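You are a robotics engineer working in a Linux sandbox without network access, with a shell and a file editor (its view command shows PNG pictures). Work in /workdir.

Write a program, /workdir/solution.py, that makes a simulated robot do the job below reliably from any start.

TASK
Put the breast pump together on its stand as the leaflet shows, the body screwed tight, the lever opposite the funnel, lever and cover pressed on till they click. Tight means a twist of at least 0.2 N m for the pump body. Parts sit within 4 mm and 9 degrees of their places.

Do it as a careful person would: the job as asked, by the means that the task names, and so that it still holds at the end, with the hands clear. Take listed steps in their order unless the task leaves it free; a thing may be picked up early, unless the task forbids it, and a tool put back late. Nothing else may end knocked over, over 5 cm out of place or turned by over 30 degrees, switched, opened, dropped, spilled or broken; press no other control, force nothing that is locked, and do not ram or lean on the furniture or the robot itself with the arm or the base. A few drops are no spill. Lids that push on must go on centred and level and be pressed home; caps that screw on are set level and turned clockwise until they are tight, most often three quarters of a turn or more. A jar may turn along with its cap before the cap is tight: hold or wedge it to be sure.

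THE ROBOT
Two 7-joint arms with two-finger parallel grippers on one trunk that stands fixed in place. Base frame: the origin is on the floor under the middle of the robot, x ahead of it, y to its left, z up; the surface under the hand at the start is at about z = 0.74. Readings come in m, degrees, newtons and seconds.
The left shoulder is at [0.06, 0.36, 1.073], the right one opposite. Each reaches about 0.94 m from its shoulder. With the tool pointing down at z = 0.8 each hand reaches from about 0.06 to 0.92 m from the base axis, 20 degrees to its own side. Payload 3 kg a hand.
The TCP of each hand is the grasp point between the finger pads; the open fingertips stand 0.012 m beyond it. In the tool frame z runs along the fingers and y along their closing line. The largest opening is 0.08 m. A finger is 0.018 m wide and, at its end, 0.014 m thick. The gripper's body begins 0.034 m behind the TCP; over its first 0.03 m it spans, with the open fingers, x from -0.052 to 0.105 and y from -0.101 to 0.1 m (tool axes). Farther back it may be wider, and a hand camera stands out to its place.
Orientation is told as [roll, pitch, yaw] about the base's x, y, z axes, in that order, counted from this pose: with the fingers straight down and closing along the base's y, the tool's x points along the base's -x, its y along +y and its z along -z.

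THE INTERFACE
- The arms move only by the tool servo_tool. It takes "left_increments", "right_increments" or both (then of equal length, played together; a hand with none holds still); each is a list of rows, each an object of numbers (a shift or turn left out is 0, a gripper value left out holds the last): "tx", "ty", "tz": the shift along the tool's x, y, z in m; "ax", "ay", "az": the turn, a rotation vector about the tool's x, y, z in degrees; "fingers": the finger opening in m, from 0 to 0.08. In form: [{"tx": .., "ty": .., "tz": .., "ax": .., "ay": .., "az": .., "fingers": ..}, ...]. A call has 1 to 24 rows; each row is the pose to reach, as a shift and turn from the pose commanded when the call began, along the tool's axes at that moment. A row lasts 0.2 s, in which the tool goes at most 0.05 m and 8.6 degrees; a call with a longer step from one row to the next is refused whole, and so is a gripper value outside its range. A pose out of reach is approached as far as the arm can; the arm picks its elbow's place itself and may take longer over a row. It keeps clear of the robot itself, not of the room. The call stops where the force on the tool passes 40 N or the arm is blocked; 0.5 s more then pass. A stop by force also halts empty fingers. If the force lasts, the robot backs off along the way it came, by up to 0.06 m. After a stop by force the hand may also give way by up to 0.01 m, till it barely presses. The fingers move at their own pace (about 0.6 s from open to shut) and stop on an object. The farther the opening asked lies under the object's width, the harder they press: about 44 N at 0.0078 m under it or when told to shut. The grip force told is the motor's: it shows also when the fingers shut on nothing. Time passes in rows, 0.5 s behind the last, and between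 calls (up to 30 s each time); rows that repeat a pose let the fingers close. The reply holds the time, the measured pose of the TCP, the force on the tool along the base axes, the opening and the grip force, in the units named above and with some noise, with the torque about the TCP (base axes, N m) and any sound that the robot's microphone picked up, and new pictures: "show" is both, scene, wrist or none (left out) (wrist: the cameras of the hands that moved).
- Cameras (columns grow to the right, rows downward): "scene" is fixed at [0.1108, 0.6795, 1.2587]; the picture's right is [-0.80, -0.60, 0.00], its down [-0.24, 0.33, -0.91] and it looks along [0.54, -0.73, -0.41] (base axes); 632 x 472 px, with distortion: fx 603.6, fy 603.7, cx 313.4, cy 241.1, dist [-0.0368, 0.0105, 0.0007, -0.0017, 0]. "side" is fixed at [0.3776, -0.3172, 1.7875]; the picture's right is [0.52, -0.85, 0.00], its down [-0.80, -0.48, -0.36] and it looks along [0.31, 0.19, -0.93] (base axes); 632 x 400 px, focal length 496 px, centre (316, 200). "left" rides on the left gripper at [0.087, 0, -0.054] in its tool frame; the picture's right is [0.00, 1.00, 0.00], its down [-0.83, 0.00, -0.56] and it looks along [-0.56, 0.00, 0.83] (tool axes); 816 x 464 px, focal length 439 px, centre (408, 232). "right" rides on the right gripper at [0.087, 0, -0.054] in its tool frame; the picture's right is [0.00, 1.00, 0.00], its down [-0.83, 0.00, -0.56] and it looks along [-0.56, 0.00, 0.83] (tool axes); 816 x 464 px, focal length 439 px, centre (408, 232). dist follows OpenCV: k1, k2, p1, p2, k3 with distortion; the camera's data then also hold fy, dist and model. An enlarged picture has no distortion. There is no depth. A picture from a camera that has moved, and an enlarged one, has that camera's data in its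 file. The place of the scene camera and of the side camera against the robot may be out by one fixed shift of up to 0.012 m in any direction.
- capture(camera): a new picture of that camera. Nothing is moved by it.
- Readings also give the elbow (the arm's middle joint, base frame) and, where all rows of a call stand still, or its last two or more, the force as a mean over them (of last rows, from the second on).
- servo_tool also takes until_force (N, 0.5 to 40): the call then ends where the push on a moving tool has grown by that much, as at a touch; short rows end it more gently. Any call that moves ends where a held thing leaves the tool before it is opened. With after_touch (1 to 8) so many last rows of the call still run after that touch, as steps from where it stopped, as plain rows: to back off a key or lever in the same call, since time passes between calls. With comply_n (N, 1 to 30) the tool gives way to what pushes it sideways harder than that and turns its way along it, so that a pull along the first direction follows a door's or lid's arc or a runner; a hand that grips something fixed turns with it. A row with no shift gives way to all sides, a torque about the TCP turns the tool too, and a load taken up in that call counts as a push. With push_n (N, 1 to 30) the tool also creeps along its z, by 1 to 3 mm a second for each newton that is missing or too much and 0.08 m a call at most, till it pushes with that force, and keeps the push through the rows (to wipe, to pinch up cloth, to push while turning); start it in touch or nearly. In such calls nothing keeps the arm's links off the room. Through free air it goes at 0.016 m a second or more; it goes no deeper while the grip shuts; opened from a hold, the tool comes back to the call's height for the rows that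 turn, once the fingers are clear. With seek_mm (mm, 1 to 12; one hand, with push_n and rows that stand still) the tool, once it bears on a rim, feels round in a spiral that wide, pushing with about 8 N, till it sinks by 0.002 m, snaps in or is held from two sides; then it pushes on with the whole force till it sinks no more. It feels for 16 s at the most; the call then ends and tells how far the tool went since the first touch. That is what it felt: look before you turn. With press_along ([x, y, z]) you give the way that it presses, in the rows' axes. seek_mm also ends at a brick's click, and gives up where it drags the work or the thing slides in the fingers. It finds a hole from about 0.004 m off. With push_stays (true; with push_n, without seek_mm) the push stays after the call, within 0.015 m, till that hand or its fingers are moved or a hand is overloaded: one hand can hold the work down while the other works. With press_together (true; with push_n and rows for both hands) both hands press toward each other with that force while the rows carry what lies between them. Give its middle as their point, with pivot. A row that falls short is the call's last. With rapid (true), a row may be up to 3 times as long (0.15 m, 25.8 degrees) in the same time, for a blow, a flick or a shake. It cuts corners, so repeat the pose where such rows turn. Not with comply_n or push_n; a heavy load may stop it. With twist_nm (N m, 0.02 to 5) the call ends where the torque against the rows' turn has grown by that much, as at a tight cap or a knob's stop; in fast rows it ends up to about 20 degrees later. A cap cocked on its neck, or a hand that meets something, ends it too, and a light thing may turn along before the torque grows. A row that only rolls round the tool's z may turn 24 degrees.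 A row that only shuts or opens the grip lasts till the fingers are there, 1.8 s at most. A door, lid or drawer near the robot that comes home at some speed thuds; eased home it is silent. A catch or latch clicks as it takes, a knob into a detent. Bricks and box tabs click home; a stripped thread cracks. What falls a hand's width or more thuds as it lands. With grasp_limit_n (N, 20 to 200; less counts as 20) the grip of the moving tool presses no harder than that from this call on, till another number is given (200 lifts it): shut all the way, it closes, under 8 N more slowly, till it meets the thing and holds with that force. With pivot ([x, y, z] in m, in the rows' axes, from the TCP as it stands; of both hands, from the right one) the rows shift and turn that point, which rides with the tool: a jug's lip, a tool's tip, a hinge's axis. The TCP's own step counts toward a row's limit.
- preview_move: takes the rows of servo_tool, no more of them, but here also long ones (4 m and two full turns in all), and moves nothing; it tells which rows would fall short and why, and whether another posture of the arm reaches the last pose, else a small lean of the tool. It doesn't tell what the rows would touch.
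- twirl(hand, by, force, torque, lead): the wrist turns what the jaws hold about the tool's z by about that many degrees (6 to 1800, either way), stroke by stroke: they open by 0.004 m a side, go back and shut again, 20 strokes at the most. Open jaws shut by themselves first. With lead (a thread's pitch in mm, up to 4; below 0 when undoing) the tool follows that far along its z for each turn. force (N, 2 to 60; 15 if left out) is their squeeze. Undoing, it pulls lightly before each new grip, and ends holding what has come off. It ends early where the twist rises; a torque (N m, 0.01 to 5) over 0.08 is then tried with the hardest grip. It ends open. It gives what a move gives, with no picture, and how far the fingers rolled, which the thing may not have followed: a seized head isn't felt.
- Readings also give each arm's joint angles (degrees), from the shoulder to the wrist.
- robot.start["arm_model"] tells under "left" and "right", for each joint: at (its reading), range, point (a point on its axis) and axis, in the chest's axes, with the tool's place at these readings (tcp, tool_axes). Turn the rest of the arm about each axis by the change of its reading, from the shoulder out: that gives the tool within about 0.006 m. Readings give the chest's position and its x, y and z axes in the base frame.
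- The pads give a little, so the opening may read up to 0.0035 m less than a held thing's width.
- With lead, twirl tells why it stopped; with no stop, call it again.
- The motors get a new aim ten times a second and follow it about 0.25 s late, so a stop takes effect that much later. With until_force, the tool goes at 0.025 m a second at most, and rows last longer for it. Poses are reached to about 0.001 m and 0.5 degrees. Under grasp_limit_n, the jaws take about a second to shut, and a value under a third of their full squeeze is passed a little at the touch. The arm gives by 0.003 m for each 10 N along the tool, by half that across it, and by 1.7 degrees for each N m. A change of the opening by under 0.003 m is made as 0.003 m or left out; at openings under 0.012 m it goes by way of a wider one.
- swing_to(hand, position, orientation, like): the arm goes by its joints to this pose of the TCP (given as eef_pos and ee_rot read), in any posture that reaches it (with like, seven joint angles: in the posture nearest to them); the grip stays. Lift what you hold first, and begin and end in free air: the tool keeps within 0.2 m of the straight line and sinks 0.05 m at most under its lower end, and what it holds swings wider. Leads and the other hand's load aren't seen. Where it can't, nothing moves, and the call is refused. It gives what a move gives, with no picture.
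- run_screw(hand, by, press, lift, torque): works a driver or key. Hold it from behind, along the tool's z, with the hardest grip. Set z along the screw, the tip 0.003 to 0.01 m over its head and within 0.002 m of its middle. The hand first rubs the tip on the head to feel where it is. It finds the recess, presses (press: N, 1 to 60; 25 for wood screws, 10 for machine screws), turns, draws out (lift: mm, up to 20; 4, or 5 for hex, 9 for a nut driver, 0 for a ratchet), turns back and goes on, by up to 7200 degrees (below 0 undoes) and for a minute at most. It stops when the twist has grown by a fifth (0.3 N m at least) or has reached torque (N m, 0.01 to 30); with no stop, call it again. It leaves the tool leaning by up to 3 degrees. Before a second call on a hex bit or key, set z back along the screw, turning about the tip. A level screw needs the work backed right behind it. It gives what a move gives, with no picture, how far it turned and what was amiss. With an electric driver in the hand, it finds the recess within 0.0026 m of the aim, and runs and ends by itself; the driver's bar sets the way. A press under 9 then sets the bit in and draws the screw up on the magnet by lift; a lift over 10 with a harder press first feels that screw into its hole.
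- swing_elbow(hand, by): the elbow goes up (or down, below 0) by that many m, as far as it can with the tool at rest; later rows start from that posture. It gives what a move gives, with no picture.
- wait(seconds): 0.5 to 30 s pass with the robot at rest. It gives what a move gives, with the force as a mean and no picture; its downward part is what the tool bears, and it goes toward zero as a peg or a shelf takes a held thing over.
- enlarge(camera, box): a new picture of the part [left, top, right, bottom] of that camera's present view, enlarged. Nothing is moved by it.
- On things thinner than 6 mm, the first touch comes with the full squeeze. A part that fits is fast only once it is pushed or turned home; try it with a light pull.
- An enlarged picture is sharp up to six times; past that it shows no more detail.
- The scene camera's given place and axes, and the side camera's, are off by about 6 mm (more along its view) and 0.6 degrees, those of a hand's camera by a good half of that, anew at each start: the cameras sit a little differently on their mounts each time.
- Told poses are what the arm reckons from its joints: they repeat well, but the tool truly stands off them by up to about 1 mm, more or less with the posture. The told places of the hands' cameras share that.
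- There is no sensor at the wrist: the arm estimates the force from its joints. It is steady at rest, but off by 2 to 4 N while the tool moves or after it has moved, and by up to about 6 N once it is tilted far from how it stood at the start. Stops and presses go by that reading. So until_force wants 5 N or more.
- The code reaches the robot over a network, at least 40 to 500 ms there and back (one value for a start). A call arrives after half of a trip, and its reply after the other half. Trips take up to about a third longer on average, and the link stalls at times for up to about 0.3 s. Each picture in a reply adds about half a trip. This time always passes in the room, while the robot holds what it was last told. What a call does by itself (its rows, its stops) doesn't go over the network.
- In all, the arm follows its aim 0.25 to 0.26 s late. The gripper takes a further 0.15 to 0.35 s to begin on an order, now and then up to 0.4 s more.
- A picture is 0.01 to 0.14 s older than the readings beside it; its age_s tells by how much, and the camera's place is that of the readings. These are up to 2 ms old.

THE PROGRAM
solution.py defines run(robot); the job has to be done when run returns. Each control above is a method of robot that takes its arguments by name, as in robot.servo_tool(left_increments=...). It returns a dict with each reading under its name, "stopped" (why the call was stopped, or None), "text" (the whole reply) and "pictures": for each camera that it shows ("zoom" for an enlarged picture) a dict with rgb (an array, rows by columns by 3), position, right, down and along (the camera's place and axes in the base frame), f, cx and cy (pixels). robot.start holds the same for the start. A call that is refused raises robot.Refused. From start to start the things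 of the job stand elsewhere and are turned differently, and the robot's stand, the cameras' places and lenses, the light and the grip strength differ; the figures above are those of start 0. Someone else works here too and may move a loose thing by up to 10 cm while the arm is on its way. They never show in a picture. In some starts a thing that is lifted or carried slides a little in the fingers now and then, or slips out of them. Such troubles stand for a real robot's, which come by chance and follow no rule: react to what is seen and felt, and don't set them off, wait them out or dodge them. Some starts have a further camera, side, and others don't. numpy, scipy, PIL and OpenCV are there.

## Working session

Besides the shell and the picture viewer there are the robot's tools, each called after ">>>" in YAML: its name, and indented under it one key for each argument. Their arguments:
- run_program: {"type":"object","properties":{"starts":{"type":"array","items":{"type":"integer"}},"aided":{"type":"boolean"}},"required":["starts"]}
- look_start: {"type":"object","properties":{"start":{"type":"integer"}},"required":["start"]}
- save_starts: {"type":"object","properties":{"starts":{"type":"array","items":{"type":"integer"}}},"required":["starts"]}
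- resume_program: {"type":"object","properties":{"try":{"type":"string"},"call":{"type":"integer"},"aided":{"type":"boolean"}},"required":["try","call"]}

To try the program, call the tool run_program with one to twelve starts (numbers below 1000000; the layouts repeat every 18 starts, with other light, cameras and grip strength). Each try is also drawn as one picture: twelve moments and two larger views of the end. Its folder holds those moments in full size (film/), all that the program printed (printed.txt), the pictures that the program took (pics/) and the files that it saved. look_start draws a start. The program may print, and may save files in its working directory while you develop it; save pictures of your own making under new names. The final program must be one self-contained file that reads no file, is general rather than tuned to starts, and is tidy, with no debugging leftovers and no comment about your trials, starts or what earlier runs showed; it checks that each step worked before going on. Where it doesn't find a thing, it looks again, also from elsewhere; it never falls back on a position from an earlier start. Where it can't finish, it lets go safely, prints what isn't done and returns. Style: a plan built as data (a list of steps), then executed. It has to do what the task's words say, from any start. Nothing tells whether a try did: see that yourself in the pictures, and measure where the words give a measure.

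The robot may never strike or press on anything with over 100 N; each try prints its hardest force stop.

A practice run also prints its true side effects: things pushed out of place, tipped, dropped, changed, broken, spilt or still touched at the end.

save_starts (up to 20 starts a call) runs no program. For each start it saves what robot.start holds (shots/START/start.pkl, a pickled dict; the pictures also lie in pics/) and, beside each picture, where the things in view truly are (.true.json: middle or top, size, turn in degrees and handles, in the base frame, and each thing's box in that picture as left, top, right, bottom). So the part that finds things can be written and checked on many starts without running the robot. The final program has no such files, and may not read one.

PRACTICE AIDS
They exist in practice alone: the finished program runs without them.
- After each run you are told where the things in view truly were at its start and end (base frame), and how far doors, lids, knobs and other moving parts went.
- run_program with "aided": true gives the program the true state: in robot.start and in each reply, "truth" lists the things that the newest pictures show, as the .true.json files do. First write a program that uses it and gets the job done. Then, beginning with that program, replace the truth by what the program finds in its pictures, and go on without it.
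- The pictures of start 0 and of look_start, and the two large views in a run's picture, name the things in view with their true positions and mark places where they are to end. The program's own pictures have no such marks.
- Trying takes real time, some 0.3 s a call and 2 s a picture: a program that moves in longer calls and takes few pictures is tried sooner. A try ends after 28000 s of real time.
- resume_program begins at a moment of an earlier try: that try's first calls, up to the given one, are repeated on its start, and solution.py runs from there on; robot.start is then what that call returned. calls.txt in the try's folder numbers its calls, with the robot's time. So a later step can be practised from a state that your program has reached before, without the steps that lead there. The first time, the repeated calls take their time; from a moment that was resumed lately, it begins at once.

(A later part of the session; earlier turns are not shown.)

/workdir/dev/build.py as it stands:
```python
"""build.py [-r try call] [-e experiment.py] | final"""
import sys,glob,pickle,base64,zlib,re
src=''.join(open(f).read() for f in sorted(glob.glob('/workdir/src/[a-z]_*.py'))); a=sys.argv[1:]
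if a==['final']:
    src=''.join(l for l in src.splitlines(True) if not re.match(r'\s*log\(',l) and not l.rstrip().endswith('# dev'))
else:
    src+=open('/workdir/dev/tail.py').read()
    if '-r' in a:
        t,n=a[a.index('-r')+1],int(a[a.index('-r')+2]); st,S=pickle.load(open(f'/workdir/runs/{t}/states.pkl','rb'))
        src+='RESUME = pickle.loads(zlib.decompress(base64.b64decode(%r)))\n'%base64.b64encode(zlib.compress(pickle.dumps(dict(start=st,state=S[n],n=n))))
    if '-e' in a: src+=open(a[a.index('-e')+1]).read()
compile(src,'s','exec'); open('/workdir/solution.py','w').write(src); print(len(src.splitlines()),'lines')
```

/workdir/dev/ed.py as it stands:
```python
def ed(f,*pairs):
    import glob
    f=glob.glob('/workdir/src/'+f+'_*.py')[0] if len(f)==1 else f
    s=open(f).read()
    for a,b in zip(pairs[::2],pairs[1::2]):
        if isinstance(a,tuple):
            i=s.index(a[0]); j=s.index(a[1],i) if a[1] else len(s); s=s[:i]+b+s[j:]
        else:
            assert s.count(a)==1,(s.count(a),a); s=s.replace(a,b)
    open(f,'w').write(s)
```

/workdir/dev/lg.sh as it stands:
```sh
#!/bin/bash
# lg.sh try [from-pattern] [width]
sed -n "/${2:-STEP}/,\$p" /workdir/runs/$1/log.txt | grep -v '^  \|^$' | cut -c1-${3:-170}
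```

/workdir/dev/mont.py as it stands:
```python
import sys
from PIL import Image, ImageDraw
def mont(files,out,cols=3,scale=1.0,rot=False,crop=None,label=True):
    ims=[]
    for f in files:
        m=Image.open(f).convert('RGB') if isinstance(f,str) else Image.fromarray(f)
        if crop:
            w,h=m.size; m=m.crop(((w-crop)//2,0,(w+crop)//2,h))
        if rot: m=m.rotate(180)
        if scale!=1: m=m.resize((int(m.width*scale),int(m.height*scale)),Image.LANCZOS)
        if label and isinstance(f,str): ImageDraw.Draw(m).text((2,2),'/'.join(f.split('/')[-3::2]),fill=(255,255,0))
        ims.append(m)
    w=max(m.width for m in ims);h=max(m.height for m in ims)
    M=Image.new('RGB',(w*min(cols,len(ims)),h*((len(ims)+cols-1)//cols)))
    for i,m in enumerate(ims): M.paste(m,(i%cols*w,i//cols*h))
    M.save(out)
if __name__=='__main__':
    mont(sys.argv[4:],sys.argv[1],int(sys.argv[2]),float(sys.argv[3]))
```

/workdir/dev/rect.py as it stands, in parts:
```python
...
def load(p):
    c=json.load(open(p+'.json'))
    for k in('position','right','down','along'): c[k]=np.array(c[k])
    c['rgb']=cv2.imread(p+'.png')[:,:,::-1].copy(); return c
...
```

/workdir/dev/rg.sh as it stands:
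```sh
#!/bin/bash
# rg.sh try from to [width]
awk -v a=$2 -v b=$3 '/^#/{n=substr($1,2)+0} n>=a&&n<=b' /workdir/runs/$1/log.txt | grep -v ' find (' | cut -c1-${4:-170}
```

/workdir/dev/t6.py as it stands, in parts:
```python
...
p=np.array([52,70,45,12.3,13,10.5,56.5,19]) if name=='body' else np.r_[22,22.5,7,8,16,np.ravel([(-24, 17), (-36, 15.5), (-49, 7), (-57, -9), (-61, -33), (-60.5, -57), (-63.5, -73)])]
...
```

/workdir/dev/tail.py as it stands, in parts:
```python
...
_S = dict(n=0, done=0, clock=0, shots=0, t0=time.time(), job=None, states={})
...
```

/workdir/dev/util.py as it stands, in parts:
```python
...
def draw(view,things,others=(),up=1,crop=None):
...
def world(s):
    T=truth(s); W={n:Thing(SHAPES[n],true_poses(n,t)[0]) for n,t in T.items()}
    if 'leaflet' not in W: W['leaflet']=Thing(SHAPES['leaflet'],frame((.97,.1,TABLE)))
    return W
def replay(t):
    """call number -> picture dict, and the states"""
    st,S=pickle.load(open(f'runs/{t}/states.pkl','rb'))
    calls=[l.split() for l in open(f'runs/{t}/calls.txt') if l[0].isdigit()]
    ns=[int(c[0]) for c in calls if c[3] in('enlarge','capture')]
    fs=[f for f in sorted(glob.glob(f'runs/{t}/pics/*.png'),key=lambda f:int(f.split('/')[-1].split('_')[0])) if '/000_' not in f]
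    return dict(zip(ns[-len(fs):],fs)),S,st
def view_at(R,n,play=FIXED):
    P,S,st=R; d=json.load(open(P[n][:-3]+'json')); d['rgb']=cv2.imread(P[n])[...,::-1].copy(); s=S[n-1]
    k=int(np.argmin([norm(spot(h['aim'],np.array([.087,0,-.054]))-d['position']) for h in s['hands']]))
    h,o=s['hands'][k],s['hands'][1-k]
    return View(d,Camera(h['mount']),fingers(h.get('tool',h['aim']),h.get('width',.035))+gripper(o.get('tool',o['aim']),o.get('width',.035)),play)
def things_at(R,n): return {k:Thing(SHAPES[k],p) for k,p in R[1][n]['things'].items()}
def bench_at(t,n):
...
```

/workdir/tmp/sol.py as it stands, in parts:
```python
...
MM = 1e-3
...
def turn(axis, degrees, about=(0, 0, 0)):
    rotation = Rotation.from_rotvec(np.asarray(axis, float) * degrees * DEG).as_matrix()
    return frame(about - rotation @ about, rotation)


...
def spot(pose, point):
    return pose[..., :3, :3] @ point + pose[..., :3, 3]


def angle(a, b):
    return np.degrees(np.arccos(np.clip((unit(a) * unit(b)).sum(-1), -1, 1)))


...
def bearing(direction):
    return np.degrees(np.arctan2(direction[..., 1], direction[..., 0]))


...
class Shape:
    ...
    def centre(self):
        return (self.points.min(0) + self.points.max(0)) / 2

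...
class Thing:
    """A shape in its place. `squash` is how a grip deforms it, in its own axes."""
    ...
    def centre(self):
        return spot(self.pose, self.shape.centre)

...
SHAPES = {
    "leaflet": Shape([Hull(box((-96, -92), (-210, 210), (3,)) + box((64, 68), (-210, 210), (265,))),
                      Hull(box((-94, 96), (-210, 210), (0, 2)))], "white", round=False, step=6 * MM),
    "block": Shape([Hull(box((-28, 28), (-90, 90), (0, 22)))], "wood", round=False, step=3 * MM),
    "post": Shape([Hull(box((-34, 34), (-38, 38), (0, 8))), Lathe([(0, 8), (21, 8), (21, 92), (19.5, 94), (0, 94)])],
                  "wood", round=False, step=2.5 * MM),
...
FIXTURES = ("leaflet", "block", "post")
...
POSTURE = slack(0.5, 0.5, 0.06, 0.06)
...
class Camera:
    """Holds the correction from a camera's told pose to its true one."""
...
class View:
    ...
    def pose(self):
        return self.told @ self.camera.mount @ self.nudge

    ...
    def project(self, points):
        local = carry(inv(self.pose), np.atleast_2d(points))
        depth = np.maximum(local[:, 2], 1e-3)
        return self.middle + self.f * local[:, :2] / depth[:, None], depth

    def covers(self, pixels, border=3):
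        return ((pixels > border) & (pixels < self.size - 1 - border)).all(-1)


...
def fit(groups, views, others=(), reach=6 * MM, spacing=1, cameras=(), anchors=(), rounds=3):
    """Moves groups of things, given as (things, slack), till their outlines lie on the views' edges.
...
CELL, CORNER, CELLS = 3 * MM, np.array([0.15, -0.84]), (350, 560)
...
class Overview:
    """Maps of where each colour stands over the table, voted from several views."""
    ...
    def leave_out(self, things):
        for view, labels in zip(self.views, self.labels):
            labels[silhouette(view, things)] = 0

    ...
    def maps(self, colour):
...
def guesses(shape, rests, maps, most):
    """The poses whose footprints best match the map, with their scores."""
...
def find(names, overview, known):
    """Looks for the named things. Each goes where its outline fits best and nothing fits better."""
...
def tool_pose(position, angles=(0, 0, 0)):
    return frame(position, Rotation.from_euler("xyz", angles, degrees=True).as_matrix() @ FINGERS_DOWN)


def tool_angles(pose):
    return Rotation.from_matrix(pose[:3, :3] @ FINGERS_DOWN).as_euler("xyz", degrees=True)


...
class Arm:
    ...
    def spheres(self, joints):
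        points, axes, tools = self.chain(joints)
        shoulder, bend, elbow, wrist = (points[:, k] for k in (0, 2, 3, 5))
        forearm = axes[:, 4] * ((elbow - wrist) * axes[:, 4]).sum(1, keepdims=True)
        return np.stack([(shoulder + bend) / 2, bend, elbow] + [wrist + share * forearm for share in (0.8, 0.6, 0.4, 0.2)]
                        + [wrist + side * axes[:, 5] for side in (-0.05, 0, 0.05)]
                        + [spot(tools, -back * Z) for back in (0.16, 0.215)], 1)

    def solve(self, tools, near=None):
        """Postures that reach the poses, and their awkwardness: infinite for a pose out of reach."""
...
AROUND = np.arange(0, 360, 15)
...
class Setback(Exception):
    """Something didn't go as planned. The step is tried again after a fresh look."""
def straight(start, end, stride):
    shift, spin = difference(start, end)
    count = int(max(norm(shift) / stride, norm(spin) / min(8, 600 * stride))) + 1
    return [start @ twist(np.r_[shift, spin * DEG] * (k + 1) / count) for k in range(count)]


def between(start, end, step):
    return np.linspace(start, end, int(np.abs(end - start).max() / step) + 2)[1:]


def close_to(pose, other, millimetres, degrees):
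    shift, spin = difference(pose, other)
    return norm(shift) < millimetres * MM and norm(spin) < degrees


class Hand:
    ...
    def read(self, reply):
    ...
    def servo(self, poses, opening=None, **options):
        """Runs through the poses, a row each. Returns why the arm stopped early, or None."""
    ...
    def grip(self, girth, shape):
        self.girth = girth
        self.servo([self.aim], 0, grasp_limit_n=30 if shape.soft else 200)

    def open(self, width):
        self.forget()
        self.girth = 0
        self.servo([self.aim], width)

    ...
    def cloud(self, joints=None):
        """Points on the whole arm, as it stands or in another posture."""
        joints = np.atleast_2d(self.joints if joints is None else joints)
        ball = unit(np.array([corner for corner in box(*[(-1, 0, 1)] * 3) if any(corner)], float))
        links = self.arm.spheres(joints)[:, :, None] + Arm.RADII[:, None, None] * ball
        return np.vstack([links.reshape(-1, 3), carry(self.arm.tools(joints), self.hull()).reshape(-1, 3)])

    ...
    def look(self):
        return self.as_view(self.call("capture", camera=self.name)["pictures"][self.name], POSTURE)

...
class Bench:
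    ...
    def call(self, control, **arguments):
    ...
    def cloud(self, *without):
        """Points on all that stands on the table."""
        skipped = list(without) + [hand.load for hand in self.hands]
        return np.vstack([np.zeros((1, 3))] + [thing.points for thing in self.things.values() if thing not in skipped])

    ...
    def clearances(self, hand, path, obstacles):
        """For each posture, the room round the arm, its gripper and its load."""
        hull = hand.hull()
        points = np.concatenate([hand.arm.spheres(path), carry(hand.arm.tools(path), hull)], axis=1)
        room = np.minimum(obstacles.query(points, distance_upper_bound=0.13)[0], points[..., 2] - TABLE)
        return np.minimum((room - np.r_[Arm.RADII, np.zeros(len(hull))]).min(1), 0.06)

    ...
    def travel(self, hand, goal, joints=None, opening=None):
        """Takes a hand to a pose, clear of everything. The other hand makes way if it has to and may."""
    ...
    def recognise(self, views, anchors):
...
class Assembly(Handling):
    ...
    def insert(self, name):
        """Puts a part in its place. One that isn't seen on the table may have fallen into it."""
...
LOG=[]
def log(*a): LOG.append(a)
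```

```bash
cd /workdir && cat > dev/x3.py <<'E'
def EXPERIMENT(robot):
    job = Assembly(robot)
    log(_S['last']['text'])
    for c in ('scene', 'side', 'left', 'right'):
        with suppress(Setback): job.call('capture', camera=c)
E
python3 dev/build.py -r 025_start1 241 -e dev/x3.py; cat dev/see.py; python3 - <<'E'
import sys; sys.path.insert(0,'dev')
from util import *
j=bench_at('025_start1',241)
for n,t in j.things.items(): print(n,t.centre)
for h in j.hands: print(h.joints,h.tool[:3,3],tool_angles(h.tool)); print(h.arm.spheres(h.joints[None])[0])
l,r=j.hands
print(cKDTree(l.cloud()).query(r.cloud())[0].min(), cKDTree(j.cloud()).query(r.cloud())[0].min())
E
```

```text
2020 lines
import sys,os,cv2,numpy as np,glob
from mont import mont
ims=[]
for a in sys.argv[1:]:
    t,ns=a.split(':')
    for n in ns.split(','):
        f=f'runs/{t}/v{int(n):03d}.jpg' if n.isdigit() else sorted(glob.glob(f'runs/{t}/{n}'))[-1]
        im=cv2.imread(f)[...,::-1]
        for k in range(0,im.shape[1],816):
            m=np.ascontiguousarray(im[:,k:k+816]);cv2.putText(m,f'{t} {n}',(5,22),0,.7,(255,255,0),2);ims.append(m)
mont(ims,'tmp/a.png',3 if len(ims)>4 else 2,.62 if len(ims)>4 else .8)
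leaflet [0.95 0.12 0.87]
block [0.61 0.38 0.75]
stand [ 0.4  -0.05  0.76]
post [ 0.65 -0.17  0.79]
cover [0.75 0.46 0.75]
diaphragm [0.65 0.04 0.75]
stem [0.55 0.   0.76]
cushion [0.42 0.23 0.76]
body [ 0.38 -0.05  0.87]
lever [ 0.71 -0.21  0.76]
valve [ 0.4  -0.05  0.84]
bottle [ 0.4  -0.05  0.8 ]
funnel [0.53 0.22 0.77]
[ 44.6  12.1   5.5 130.6  -1.7  37.4  67.3] [ 0.4  -0.05  0.9 ] [ 0.   0.1 15.9]
[[ 0.08  0.34  1.23]
 [ 0.11  0.31  1.38]
 [ 0.16  0.25  1.36]
 [ 0.23  0.17  1.35]
 [ 0.26  0.13  1.29]
 [ 0.29  0.09  1.23]
 [ 0.32  0.06  1.17]
 [ 0.31 -0.01  1.11]
 [ 0.35  0.02  1.11]
 [ 0.39  0.05  1.11]
 [ 0.4  -0.05  1.06]
 [ 0.4  -0.05  1.12]]
[   7.6   37.5    6.2   97.4   33.3   94.3 -148.9] [ 0.53 -0.12  0.89] [  0.5 -59.8 149.7]
[[ 0.16 -0.35  1.2 ]
 [ 0.25 -0.33  1.32]
 [ 0.31 -0.32  1.27]
 [ 0.42 -0.29  1.28]
 [ 0.48 -0.28  1.22]
 [ 0.53 -0.26  1.17]
 [ 0.58 -0.25  1.12]
 [ 0.62 -0.28  1.04]
 [ 0.63 -0.23  1.06]
 [ 0.64 -0.19  1.08]
 [ 0.65 -0.19  0.97]
 [ 0.7  -0.21  1.  ]]
0.08002969251193263 0.004117626249326853
```

>>> resume_program:
  try: "025_start1"
  call: 241

```text
start 1: the program ran to its end; ended at 409 s after 5 calls; force stops 0; side effects: pump body is still touched; pump post is still touched; picture: runs/026_start1/film.png
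truly, at the start (base frame, m): pump stand middle [0.657, 0.159, 0.763], turned -88.0 degrees; collecting bottle middle [0.507, 0.123, 0.787], turned -21.0 degrees; pump valve middle [0.807, 0.15, 0.752], turned 40.0 degrees; pump diaphragm middle [0.655, 0.036, 0.752], turned -60.0 degrees; pump stem middle [0.555, 0.003, 0.763], turned 177.0 degrees; pump funnel middle [0.529, 0.221, 0.769], turned -48.0 degrees; funnel cushion middle [0.419, 0.23, 0.762], turned 173.0 degrees; pump body middle [0.782, -0.023, 0.76], turned -94.0 degrees; pump lever middle [0.711, -0.214, 0.764], turned 139.0 degrees; funnel cover middle [0.75, 0.463, 0.752], turned 76.0 degrees; lever post middle [0.646, -0.173, 0.787], turned -52.0 degrees; funnel block middle [0.61, 0.375, 0.751], turned -90.0 degrees
truly, at the end (base frame, m): pump stand middle [0.4, -0.05, 0.763], turned -148.0 degrees; collecting bottle middle [0.4, -0.05, 0.799], turned -78.0 degrees; pump diaphragm middle [0.655, 0.036, 0.752], turned -60.0 degrees; pump stem middle [0.555, 0.003, 0.763], turned 177.0 degrees; pump funnel middle [0.529, 0.221, 0.769], turned -48.0 degrees; funnel cushion middle [0.419, 0.23, 0.762], turned 173.0 degrees; pump body middle [0.382, -0.055, 0.873], turned 16.0 degrees; pump lever middle [0.709, -0.205, 0.764], turned 129.0 degrees; funnel cover middle [0.75, 0.463, 0.752], turned 76.0 degrees; lever post middle [0.651, -0.156, 0.787], turned -50.0 degrees
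```

```bash
cd /workdir && dev/rg.sh 025_start0 335 365 200; dev/lg.sh 025_start9 find 400 | head -8; python3 - <<'E'
import sys; sys.path.insert(0,'dev')
from util import *
P=pickle.load(open('tmp/layouts.pkl','rb'))
A=[]
for n in range(18):
    W=world(n)
    print(n,'leaflet',W['leaflet'].centre, bearing(W['leaflet'].pose[:3,0]).round(), 'lever',W['lever'].centre, 'body tilt',angle(W['body'].pose[:3,2],Z).round(), [k for k,t in W.items() if angle(t.pose[:3,2],Z)>5 and k not in('body','lever')])
    A+=[t.centre for k,t in W.items() if k!='leaflet']
A=np.array(A); print(A.min(0),A.max(0)); print(A[A[:,0]>.84].T); print(A[A[:,0]<.36].T); print(A[abs(A[:,1])>.5].T)
E
```

```text
#335 438s review stem 0.806 0.713 [0.27 0.92 0.51] 0.0202 v335.jpg
#336 438s TRUTH (diaphragm [442 -40 909] 138 0) (stem [443 -40 924] -151 0)
#336 438s STEP insert lever 0
#336 438s fetch lever right 8.16 0.0082 [-58.7 -7.1 -61.5] [-0.41 0.89 -0.18] (1.1 1.15)
#340 447s inspect 0.799 [848 -369.9 759.9] v340.jpg
#343 452s grip 6.5 8.2 [-0.1 -0.11 -0.47] 44.3
#346 454s in hand 0.488 [-7.9 29.8 -0.5] [-24.9 -8.4 3.9] v346.jpg
#346 454s hand over 1.12 [0.87 0.5 -0]
#346 454s meeting 8.72 [0.64 -0.07 0.92] [-3.6 51.4 11.6 86.6 48.4 101.2 -115.5] [26.6 31.2 8.1 102 39.2 32.1 -126]
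#348 456s SETBACK swing_to was refused: it found no way there; nothing moved
#354 463s STEP insert lever 1
#354 463s hand over 1.12 [0.87 0.5 -0]
#354 463s meeting 8.72 [0.64 -0.07 0.92] [-3.6 51.4 11.6 86.6 48.4 101.2 -115.5] [26.6 31.2 8.1 102 39.2 32.1 -126]
#361 473s in hand 0.318 [13.3 -38.7 -30] [46.4 16 -0.3] v361.jpg
#361 473s SETBACK the part in the hand can't be made out
#34 32s find ((leaflet (0.713 0.887) True))
#34 32s find ((block (0.734 0.979) True) (post (0.471 0.974) True) (stand (0.539 0.96) True))
#34 32s find ((bottle (0.561 0.877) True) (valve (0.523 0.949) True) (valve (0.491 0.884) False) (valve (0.36 0.93) False) (diaphragm (0.64 0.938) True) (stem (0.64 0.908) True) (lever (0.612 0.908) True) (funnel (0.457 0.911) True) (cushion (0.6 0.966) True) (cover (0.599 0.924) True))
#34 32s survey leaflet(1e+03 51 874 0) block(660 326 751 0) stand(732 -66 764 0) post(740 -219 788 1) diaphragm(586 186 752 0) cushion(478 167 762 0) stem(608 25 763 0) cover(745 159 752 0) lever(587 -198 760 93) valve(668 100 752 0) bottle(885 -283 787 0) funnel(791 318 769 0) (([0 0 0] [0.07 0.21 -0.25]) ([0 -0 0] [0.11 -0.13 -0.07]))
#40 58s SETBACK a place is out of the left arm's reach
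#76 95s find ((leaflet (0.699 0.887) True))
#76 95s find ((block (0.723 0.979) True) (post (0.461 0.972) True) (stand (0.531 0.959) True))
#76 95s find ((bottle (0.562 0.877) True) (valve (0.522 0.948) True) (valve (0.498 0.876) False) (valve (0.362 0.928) False) (diaphragm (0.624 0.943) True) (stem (0.629 0.911) True) (lever (0.615 0.912) True) (funnel (0.457 0.916) True) (cushion (0.593 0.966) True) (cover (0.593 0.924) True))
0 leaflet [0.96 0.03 0.87] 0.0 lever [ 0.85 -0.37  0.76] body tilt 90.0 []
1 leaflet [0.97 0.1  0.87] 0.0 lever [ 0.71 -0.21  0.76] body tilt 90.0 []
2 leaflet [0.93 0.18 0.87] -2.0 lever [ 0.73 -0.03  0.76] body tilt 90.0 []
3 leaflet [0.97 0.1  0.87] 0.0 lever [ 0.76 -0.15  0.76] body tilt 90.0 []
4 leaflet [0.97 0.1  0.87] 0.0 lever [ 0.49 -0.    0.76] body tilt 90.0 []
5 leaflet [0.94 0.11 0.87] 6.0 lever [ 0.81 -0.23  0.76] body tilt 90.0 []
6 leaflet [0.97 0.1  0.87] 0.0 lever [ 0.72 -0.18  0.76] body tilt 0.0 []
7 leaflet [0.97 0.1  0.87] 0.0 lever [ 0.81 -0.16  0.76] body tilt 90.0 []
8 leaflet [0.95 0.09 0.87] -1.0 lever [ 0.75 -0.3   0.76] body tilt 90.0 []
9 leaflet [0.97 0.1  0.87] 0.0 lever [ 0.59 -0.2   0.76] body tilt 90.0 []
10 leaflet [0.97 0.1  0.87] 0.0 lever [ 0.72 -0.21  0.76] body tilt 90.0 []
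11 leaflet [0.97 0.1  0.87] 0.0 lever [ 0.85 -0.25  0.76] body tilt 90.0 []
12 leaflet [0.97 0.1  0.87] 0.0 lever [ 0.84 -0.14  0.76] body tilt 90.0 []
13 leaflet [0.97 0.1  0.87] 0.0 lever [ 0.71 -0.17  0.76] body tilt 90.0 []
14 leaflet [0.97 0.1  0.87] 0.0 lever [ 0.88 -0.26  0.76] body tilt 90.0 []
15 leaflet [0.97 0.1  0.87] 0.0 lever [ 0.83 -0.34  0.76] body tilt 90.0 []
16 leaflet [0.97 0.1  0.87] 0.0 lever [ 0.74 -0.37  0.76] body tilt 90.0 []
17 leaflet [0.97 0.1  0.87] 0.0 lever [ 0.8  -0.13  0.76] body tilt 90.0 []
[ 0.38 -0.37  0.75] [0.94 0.58 0.79]
[[ 0.85  0.85  0.84  0.88  0.94  0.9   0.85  0.84  0.88  0.86]
 [-0.23 -0.37  0.08 -0.28  0.34  0.4  -0.25 -0.14 -0.26  0.34]
 [ 0.75  0.76  0.75  0.79  0.76  0.76  0.76  0.76  0.76  0.76]]
[]
[[0.65 0.58 0.82]
 [0.54 0.53 0.58]
 [0.77 0.77 0.77]]
```

View /workdir/runs/025_start9/film.png

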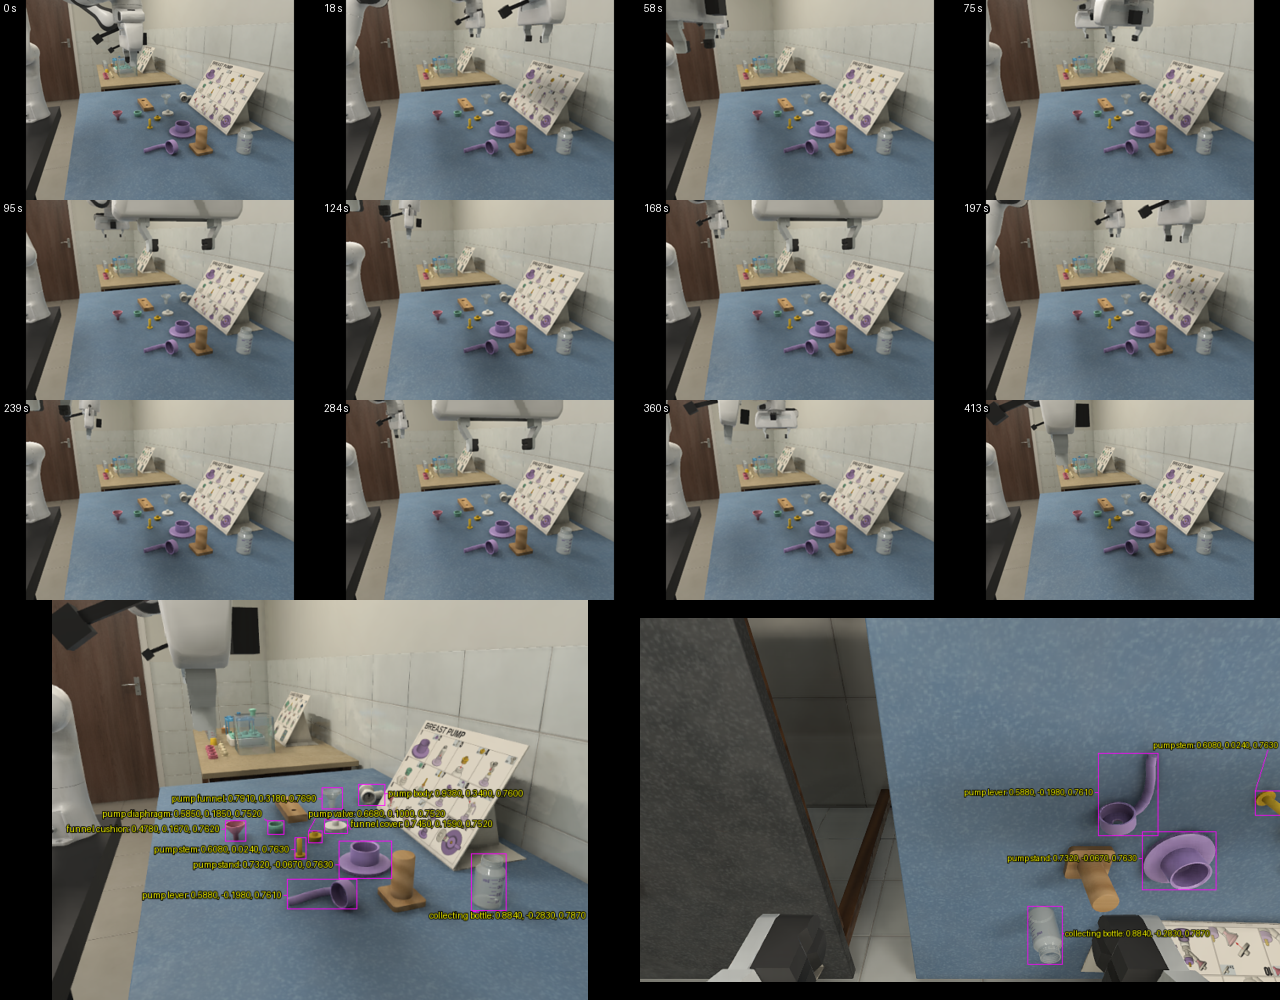

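```bash
cd /workdir && cat > dev/t17.py <<'E'
from util import *
R=replay('025_start9'); ns=[n for n in R[0] if n<=30]; print(ns)
views=[]
for n in ns:
    v=view_at(R,n,POSTURE); s=R[1][36]
    k=int(v.told[1,3]<0); v.camera=Camera(s['hands'][k]['mount']); views.append(v)
ov=Overview(views); th=things_at(R,36); ov.leave_out([th[k] for k in ('leaflet','block','post','stand')])
body=world(9)['body']
pal=np.array([(0,0,0),(60,90,160),(255,255,255),(160,60,200),(255,255,0),(0,200,100),(255,100,150),(200,130,50)],np.uint8)
ims=[]
for v,l in zip(views,ov.labels):
    if v.covers(v.project(body.centre)[0]).any(): ims+=[draw(v,[body]),pal[l]]
print(len(ims)//2)
mont(ims,'tmp/a.png',4,.5)
m=ov.maps('white'); c=((body.centre[:2]-CORNER)/CELL).astype(int); print(m[4][c[1]-16:c[1]+16:2,c[0]-16:c[0]+16:2])
print([(s,p[:2,3]) for s,p in guesses(body.shape,body.shape.rests,m,30)], len(body.shape.rests))
E
rm -f tmp/a.png; python3 dev/t17.py
```

```text
[3, 6, 9, 12, 15, 18, 21, 24, 27, 30]
4
[[-0.62 -0.7  -0.62 -0.7  -0.75 -0.55 -0.44 -0.44 -0.29 -0.29 -0.29 -0.44 -0.62 -0.62 -0.8  -0.8 ]
 [ 0.   -0.29 -0.29 -0.44 -0.3  -0.12  0.17 -0.29 -0.29 -0.29 -0.29 -0.44 -0.62 -0.89 -0.89 -0.89]
 [-0.18 -0.18  0.    0.83  0.86  0.83  0.86  0.83  0.83  0.29 -0.12 -0.44 -0.62 -0.89 -0.89 -0.89]
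 [ 0.1   0.88  0.88  0.88  0.88  0.86  0.86  0.86  0.83  0.83  0.83 -0.12 -0.62 -0.62 -0.89 -0.89]
 [ 0.88  0.88  0.88  0.88  0.88  0.86  0.86  0.86  0.83  0.83  0.83  0.83 -0.29 -0.62 -0.62 -0.89]
 [ 0.88  0.88  0.88  0.88  0.88  0.88  0.86  0.86  0.83  0.83  0.83  0.83 -0.29 -0.29 -0.29 -0.62]
 [ 0.86  0.88  0.88  0.88  0.88  0.88  0.88  0.86  0.83  0.83  0.83  0.83  0.8  -0.29 -0.29 -0.29]
 [ 0.38  0.88  0.86  0.86  0.86  0.88  0.88  0.86  0.83  0.83  0.83  0.83  0.8   0.17 -0.29 -0.29]
 [ 0.    0.    0.83  0.86  0.86  0.86  0.86  0.86  0.86  0.86  0.83  0.83  0.8   0.8   0.8   0.17]
 [-0.3   0.    0.83  0.86  0.86  0.86  0.86  0.86  0.86  0.86  0.83  0.83  0.8   0.8   0.8   0.8 ]
 [-0.55  0.    0.83  0.86  0.86  0.86  0.86  0.86  0.86  0.86  0.83  0.83  0.8   0.8   0.8   0.8 ]
 [-0.55 -0.3   0.83  0.86  0.86  0.86  0.86  0.86  0.86  0.86  0.83  0.83  0.8   0.8   0.8   0.8 ]
 [-0.55  0.    0.83  0.86  0.86  0.86  0.86  0.86  0.86  0.86  0.83  0.83  0.8   0.8   0.8   0.8 ]
 [-0.75  0.    0.83  0.86  0.86  0.86  0.86  0.86  0.86  0.86  0.83  0.83  0.8   0.8   0.8   0.8 ]
 [-0.75 -0.3   0.86  0.86  0.86  0.86  0.86  0.86  0.86  0.86  0.83  0.83  0.8  -0.29 -0.29 -0.62]
 [-0.75 -0.3   0.29  0.86  0.86  0.86  0.86  0.86  0.86  0.86  0.8  -0.12 -0.29 -0.29 -0.29 -0.62]]
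[(np.float32(0.89886093), array([0.75, 0.16])), (np.float32(0.89886093), array([0.75, 0.16])), (np.float32(0.8676268), array([0.78, 0.32])), (np.float32(0.8676268), array([0.78, 0.32])), (np.float32(0.86715883), array([ 0.88, -0.28])), (np.float32(0.86715883), array([ 0.88, -0.28])), (np.float32(0.8565731), array([0.92, 0.39])), (np.float32(0.8561814), array([0.7 , 0.18])), (np.float32(0.8501315), array([0.91, 0.39])), (np.float32(0.846002), array([0.91, 0.39])), (np.float32(0.8326027), array([0.7 , 0.18])), (np.float32(0.81888616), array([0.74, 0.11])), (np.float32(0.79525244), array([0.92, 0.3 ])), (np.float32(0.79328966), array([ 0.89, -0.28])), (np.float32(0.79328966), array([ 0.89, -0.28])), (np.float32(0.7173201), array([0.84, 0.34])), (np.float32(0.6907382), array([0.84, 0.31])), (np.float32(0.688768), array([0.93, 0.37])), (np.float32(0.688768), array([0.93, 0.37])), (np.float32(0.6839776), array([ 0.93, -0.25])), (np.float32(0.6825026), array([ 0.85, -0.29])), (np.float32(0.6692138), array([0.93, 0.32])), (np.float32(0.6692138), array([0.93, 0.32])), (np.float32(0.6688187), array([ 0.93, -0.27])), (np.float32(0.6687484), array([ 0.84, -0.29])), (np.float32(0.6675178), array([0.94, 0.33])), (np.float32(0.6675178), array([0.94, 0.33])), (np.float32(0.6155062), array([0.89, 0.35])), (np.float32(0.6155062), array([0.89, 0.35])), (np.float32(0.60339737), array([0.89, 0.32]))] 4
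```

View /workdir/tmp/a.png

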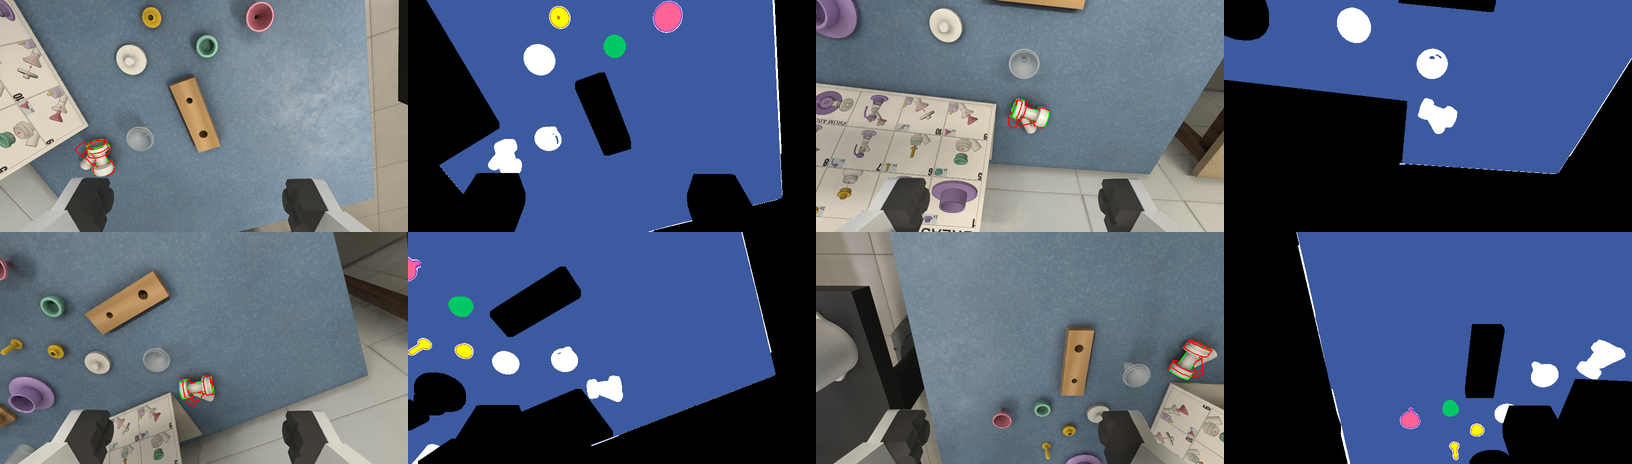

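```bash
cd /workdir/dev && cat > /tmp/e.py <<'E'
from ed import ed
ed('f',
'''    """Something didn't go as planned. The step is tried again after a fresh look."""
''','''    """Something didn't go as planned. The step is tried again after a fresh look."""


class Refusal(Setback):
    """The robot refused a call, and nothing moved."""
''',
'''            self.aim = self.tool if stopped else batch[-1]
            if stopped:
                return stopped
''','''            if stopped:
                return stopped
            self.aim = batch[-1]
''',
('''        if not close_to(self.tool, tools[-1], 500, 20) or''','''    def grip(self'''),
'''        far = not close_to(self.tool, tools[-1], 500, 20) or abs(joints[2] - self.joints[2]) > 15
        try:
            stopped = self.swing(tools[-1], joints) if far else self.follow(tools)
        except Refusal:
            stopped = self.follow(tools)
        if stopped:
            raise Setback(f"the {self.name} arm was stopped: {stopped}")

    def swing(self, tool, joints):
        stopped = self.call("swing_to", hand=self.name, position=tool[:3, 3].tolist(),
                            orientation=tool_angles(tool).tolist(), like=joints.tolist())["stopped"]
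        self.aim = self.tool if stopped else tool
        return stopped

    def follow(self, tools):
        rows = [self.aim]
        for tool, following in zip(tools, [*tools[1:], None]):
            if following is None or not close_to(rows[-1], following, 39, 7.9):
                rows += straight(rows[-1], tool, 0.04)
        return self.servo(rows[1:])

''')
ed('g',
'''        if "left_eef_pos" in reply:
            for hand in self.hands:
                hand.read(reply)
''','''        if "out of reach" in reply["text"] and not reply["stopped"]:
            reply["stopped"] = "out of reach"
        for hand in self.hands if "left_eef_pos" in reply else ():
            hand.read(reply)
            if reply["stopped"]:
                hand.aim = hand.tool
''',
('''        ends = np.array([hand.joints, joints])
        tools = hand.arm.tools(ends)''','''    def travel('''),
'''        ends = np.array([hand.joints, joints])
        needed = min(0.04, 0.8 * self.clearances(hand, ends, obstacles).min() - 3 * MM)
        rest = hand.arm.solve(self.rest(hand)[None])[0][0]
        dodges = np.vstack([np.zeros(7), -12 * np.eye(7), 12 * np.eye(7)])
        for dodge, detour, rise in itertools.product(dodges, ([], [rest]), (-1, 0, 0.05, 0.1, 0.16, 0.24)):
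            corners = np.array([hand.joints + dodge, joints])
            raised = hand.arm.tools(corners)
            raised[:, 2, 3] = np.maximum(raised[:, 2, 3], raised[:, 2, 3].max() + rise)
            (first, last), _ = hand.arm.solve(raised, corners)
            stops = [hand.joints, corners[0], first, *detour, last, joints]
            path = np.vstack([between(a, b, 3) for a, b in zip(stops, stops[1:])])
            if self.clearances(hand, path, obstacles).min() >= needed:
                return [b for a, b in zip(stops, stops[1:]) if np.abs(b - a).max() > 1]
        return None

''',
'''                self.travel(hand, tool_pose((x, y * hand.side, 1.15), (0, pitch, yaw * hand.side)), opening=0.08)
                views.append(hand.look())
''','''                lookout = tool_pose((x, y * hand.side, 1.15), (0, pitch, yaw * hand.side))
                if np.isfinite(hand.arm.solve(lookout[None])[1][0]):
                    self.travel(hand, lookout, opening=0.08)
                    views.append(hand.look())
''',
'(0.76, 0.42, 0, 45), (0.76, 0.42, 0, -75)]','(0.72, 0.42, 0, 45), (0.72, 0.5, 0, -75)]',
'''        for names in (["leaflet"], ["block", "post", "stand"], list(SHAPES)):
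            found |= find([name for name in names if name not in found], overview, list(found.values()))
''','''        for names, spins in SEARCHES:
            missing = [name for name in names if name not in found]
            found |= find(missing, spins, overview, list(found.values()))
''',
'if anchors and len(found) > 2:','if anchors and missing and len(found) > 2:',
'''

class Bench:''','''# The large things are sought first. What is still missing at the end is tried in every turn.
SEARCHES = [(["leaflet"], [0]), (["block", "post", "stand"], [0]), (list(SHAPES), [0]), (list(SHAPES), AROUND[::2])]


class Bench:''')
ed('e','''        k = np.argmax(np.isfinite(costs))
        return tools[k], joints[k]''','''        k = np.argmax(np.r_[np.isfinite(costs[:-1]), True])
        return tools[k], joints[k]''')
ed('d','def find(names, overview, known):','def find(names, spins, overview, known):',
('''        for score, pose in guesses(''','''            traces = fit('''),
'''        poses = guesses(shape, rests, maps[shape.colour][:1 if name in FIXTURES else None], min(rivals, 3) * len(rests))
        for pose, spin in itertools.product(poses, spins):
            thing = Thing(shape, turn(Z, spin, spot(pose, shape.centre)) @ pose)
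''',
'''    return sorted(found, key=lambda guess: -guess[0])[:most]''','''    return [pose for _, pose in sorted(found, key=lambda guess: -guess[0])[:most]]''',
'"""The poses whose footprints best match the map, with their scores."""','"""The poses whose footprints best match the map."""')
E
cp /tmp/e.py e_.py; python3 e_.py; cd ..; cat > dev/t17.py <<'E'
from util import *
R=replay('025_start9'); ns=[n for n in R[0] if n<=30]; print(ns)
views=[]
for n in ns:
    v=view_at(R,n,POSTURE); s=R[1][36]
    k=int(v.told[1,3]<0); v.camera=Camera(s['hands'][k]['mount']); views.append(v)
j=bench_at('025_start9',36); j.things={}
t=time.time(); print(j.recognise(views,[]),time.time()-t)
for l in LOG: print(l)
E
python3 dev/t17.py | cut -c1-900 | tail -4
```

```text
('find', [('block', (np.float64(0.7229860480445685), np.float64(0.977241224370414)), True), ('post', (np.float64(0.4629691074273746), np.float64(0.9745771066693195)), True), ('stand', (np.float64(0.5332752295757397), np.float64(0.9597209553831664)), True)])
('find', [('bottle', (np.float64(0.5606395671538055), np.float64(0.8764851870946083)), True), ('valve', (np.float64(0.521741023567242), np.float64(0.9485916555764403)), True), ('valve', (np.float64(0.49161839574152794), np.float64(0.8840374106767549)), False), ('valve', (np.float64(0.3570117168902797), np.float64(0.929887306835819)), False), ('diaphragm', (np.float64(0.6399320349306813), np.float64(0.9386200716845878)), True), ('stem', (np.float64(0.6413099937962145), np.float64(0.9081888201105702)), True), ('lever', (np.float64(0.612539149447425), np.float64(0.9075366637910752)), True), ('funnel', (np.float64(0.45691041109486763), np.float64(0.9114722469575541)), True), ('cushion', (np.float64(0.5993537068255266), np.float64(0.9661708569172041)), True), ('cover', (np.float64(0.5977534554431486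), np.float64(0.9230383015349304)), True)])
('find', [('body', (np.float64(0.6352256022548513), np.float64(0.9327469480298535)), True)])
('survey', {'leaflet': [1004.0, 51.0, 873.0, 0], 'block': [660.0, 326.0, 751.0, 0], 'stand': [732.0, -66.0, 763.0, 0], 'post': [741.0, -219.0, 787.0, 0], 'diaphragm': [586.0, 185.0, 752.0, 0], 'cushion': [478.0, 167.0, 762.0, 0], 'stem': [608.0, 25.0, 763.0, 0], 'cover': [745.0, 159.0, 752.0, 0], 'lever': [587.0, -198.0, 761.0, 93], 'valve': [668.0, 100.0, 752.0, 0], 'bottle': [886.0, -283.0, 787.0, 0], 'funnel': [790.0, 318.0, 770.0, 0], 'body': [938.0, 340.0, 760.0, 88]}, [(array([0., 0., 0.]), array([ 0.07,  0.21, -0.25])), (array([ 0., -0.,  0.]), array([ 0.11, -0.13, -0.07]))])
```

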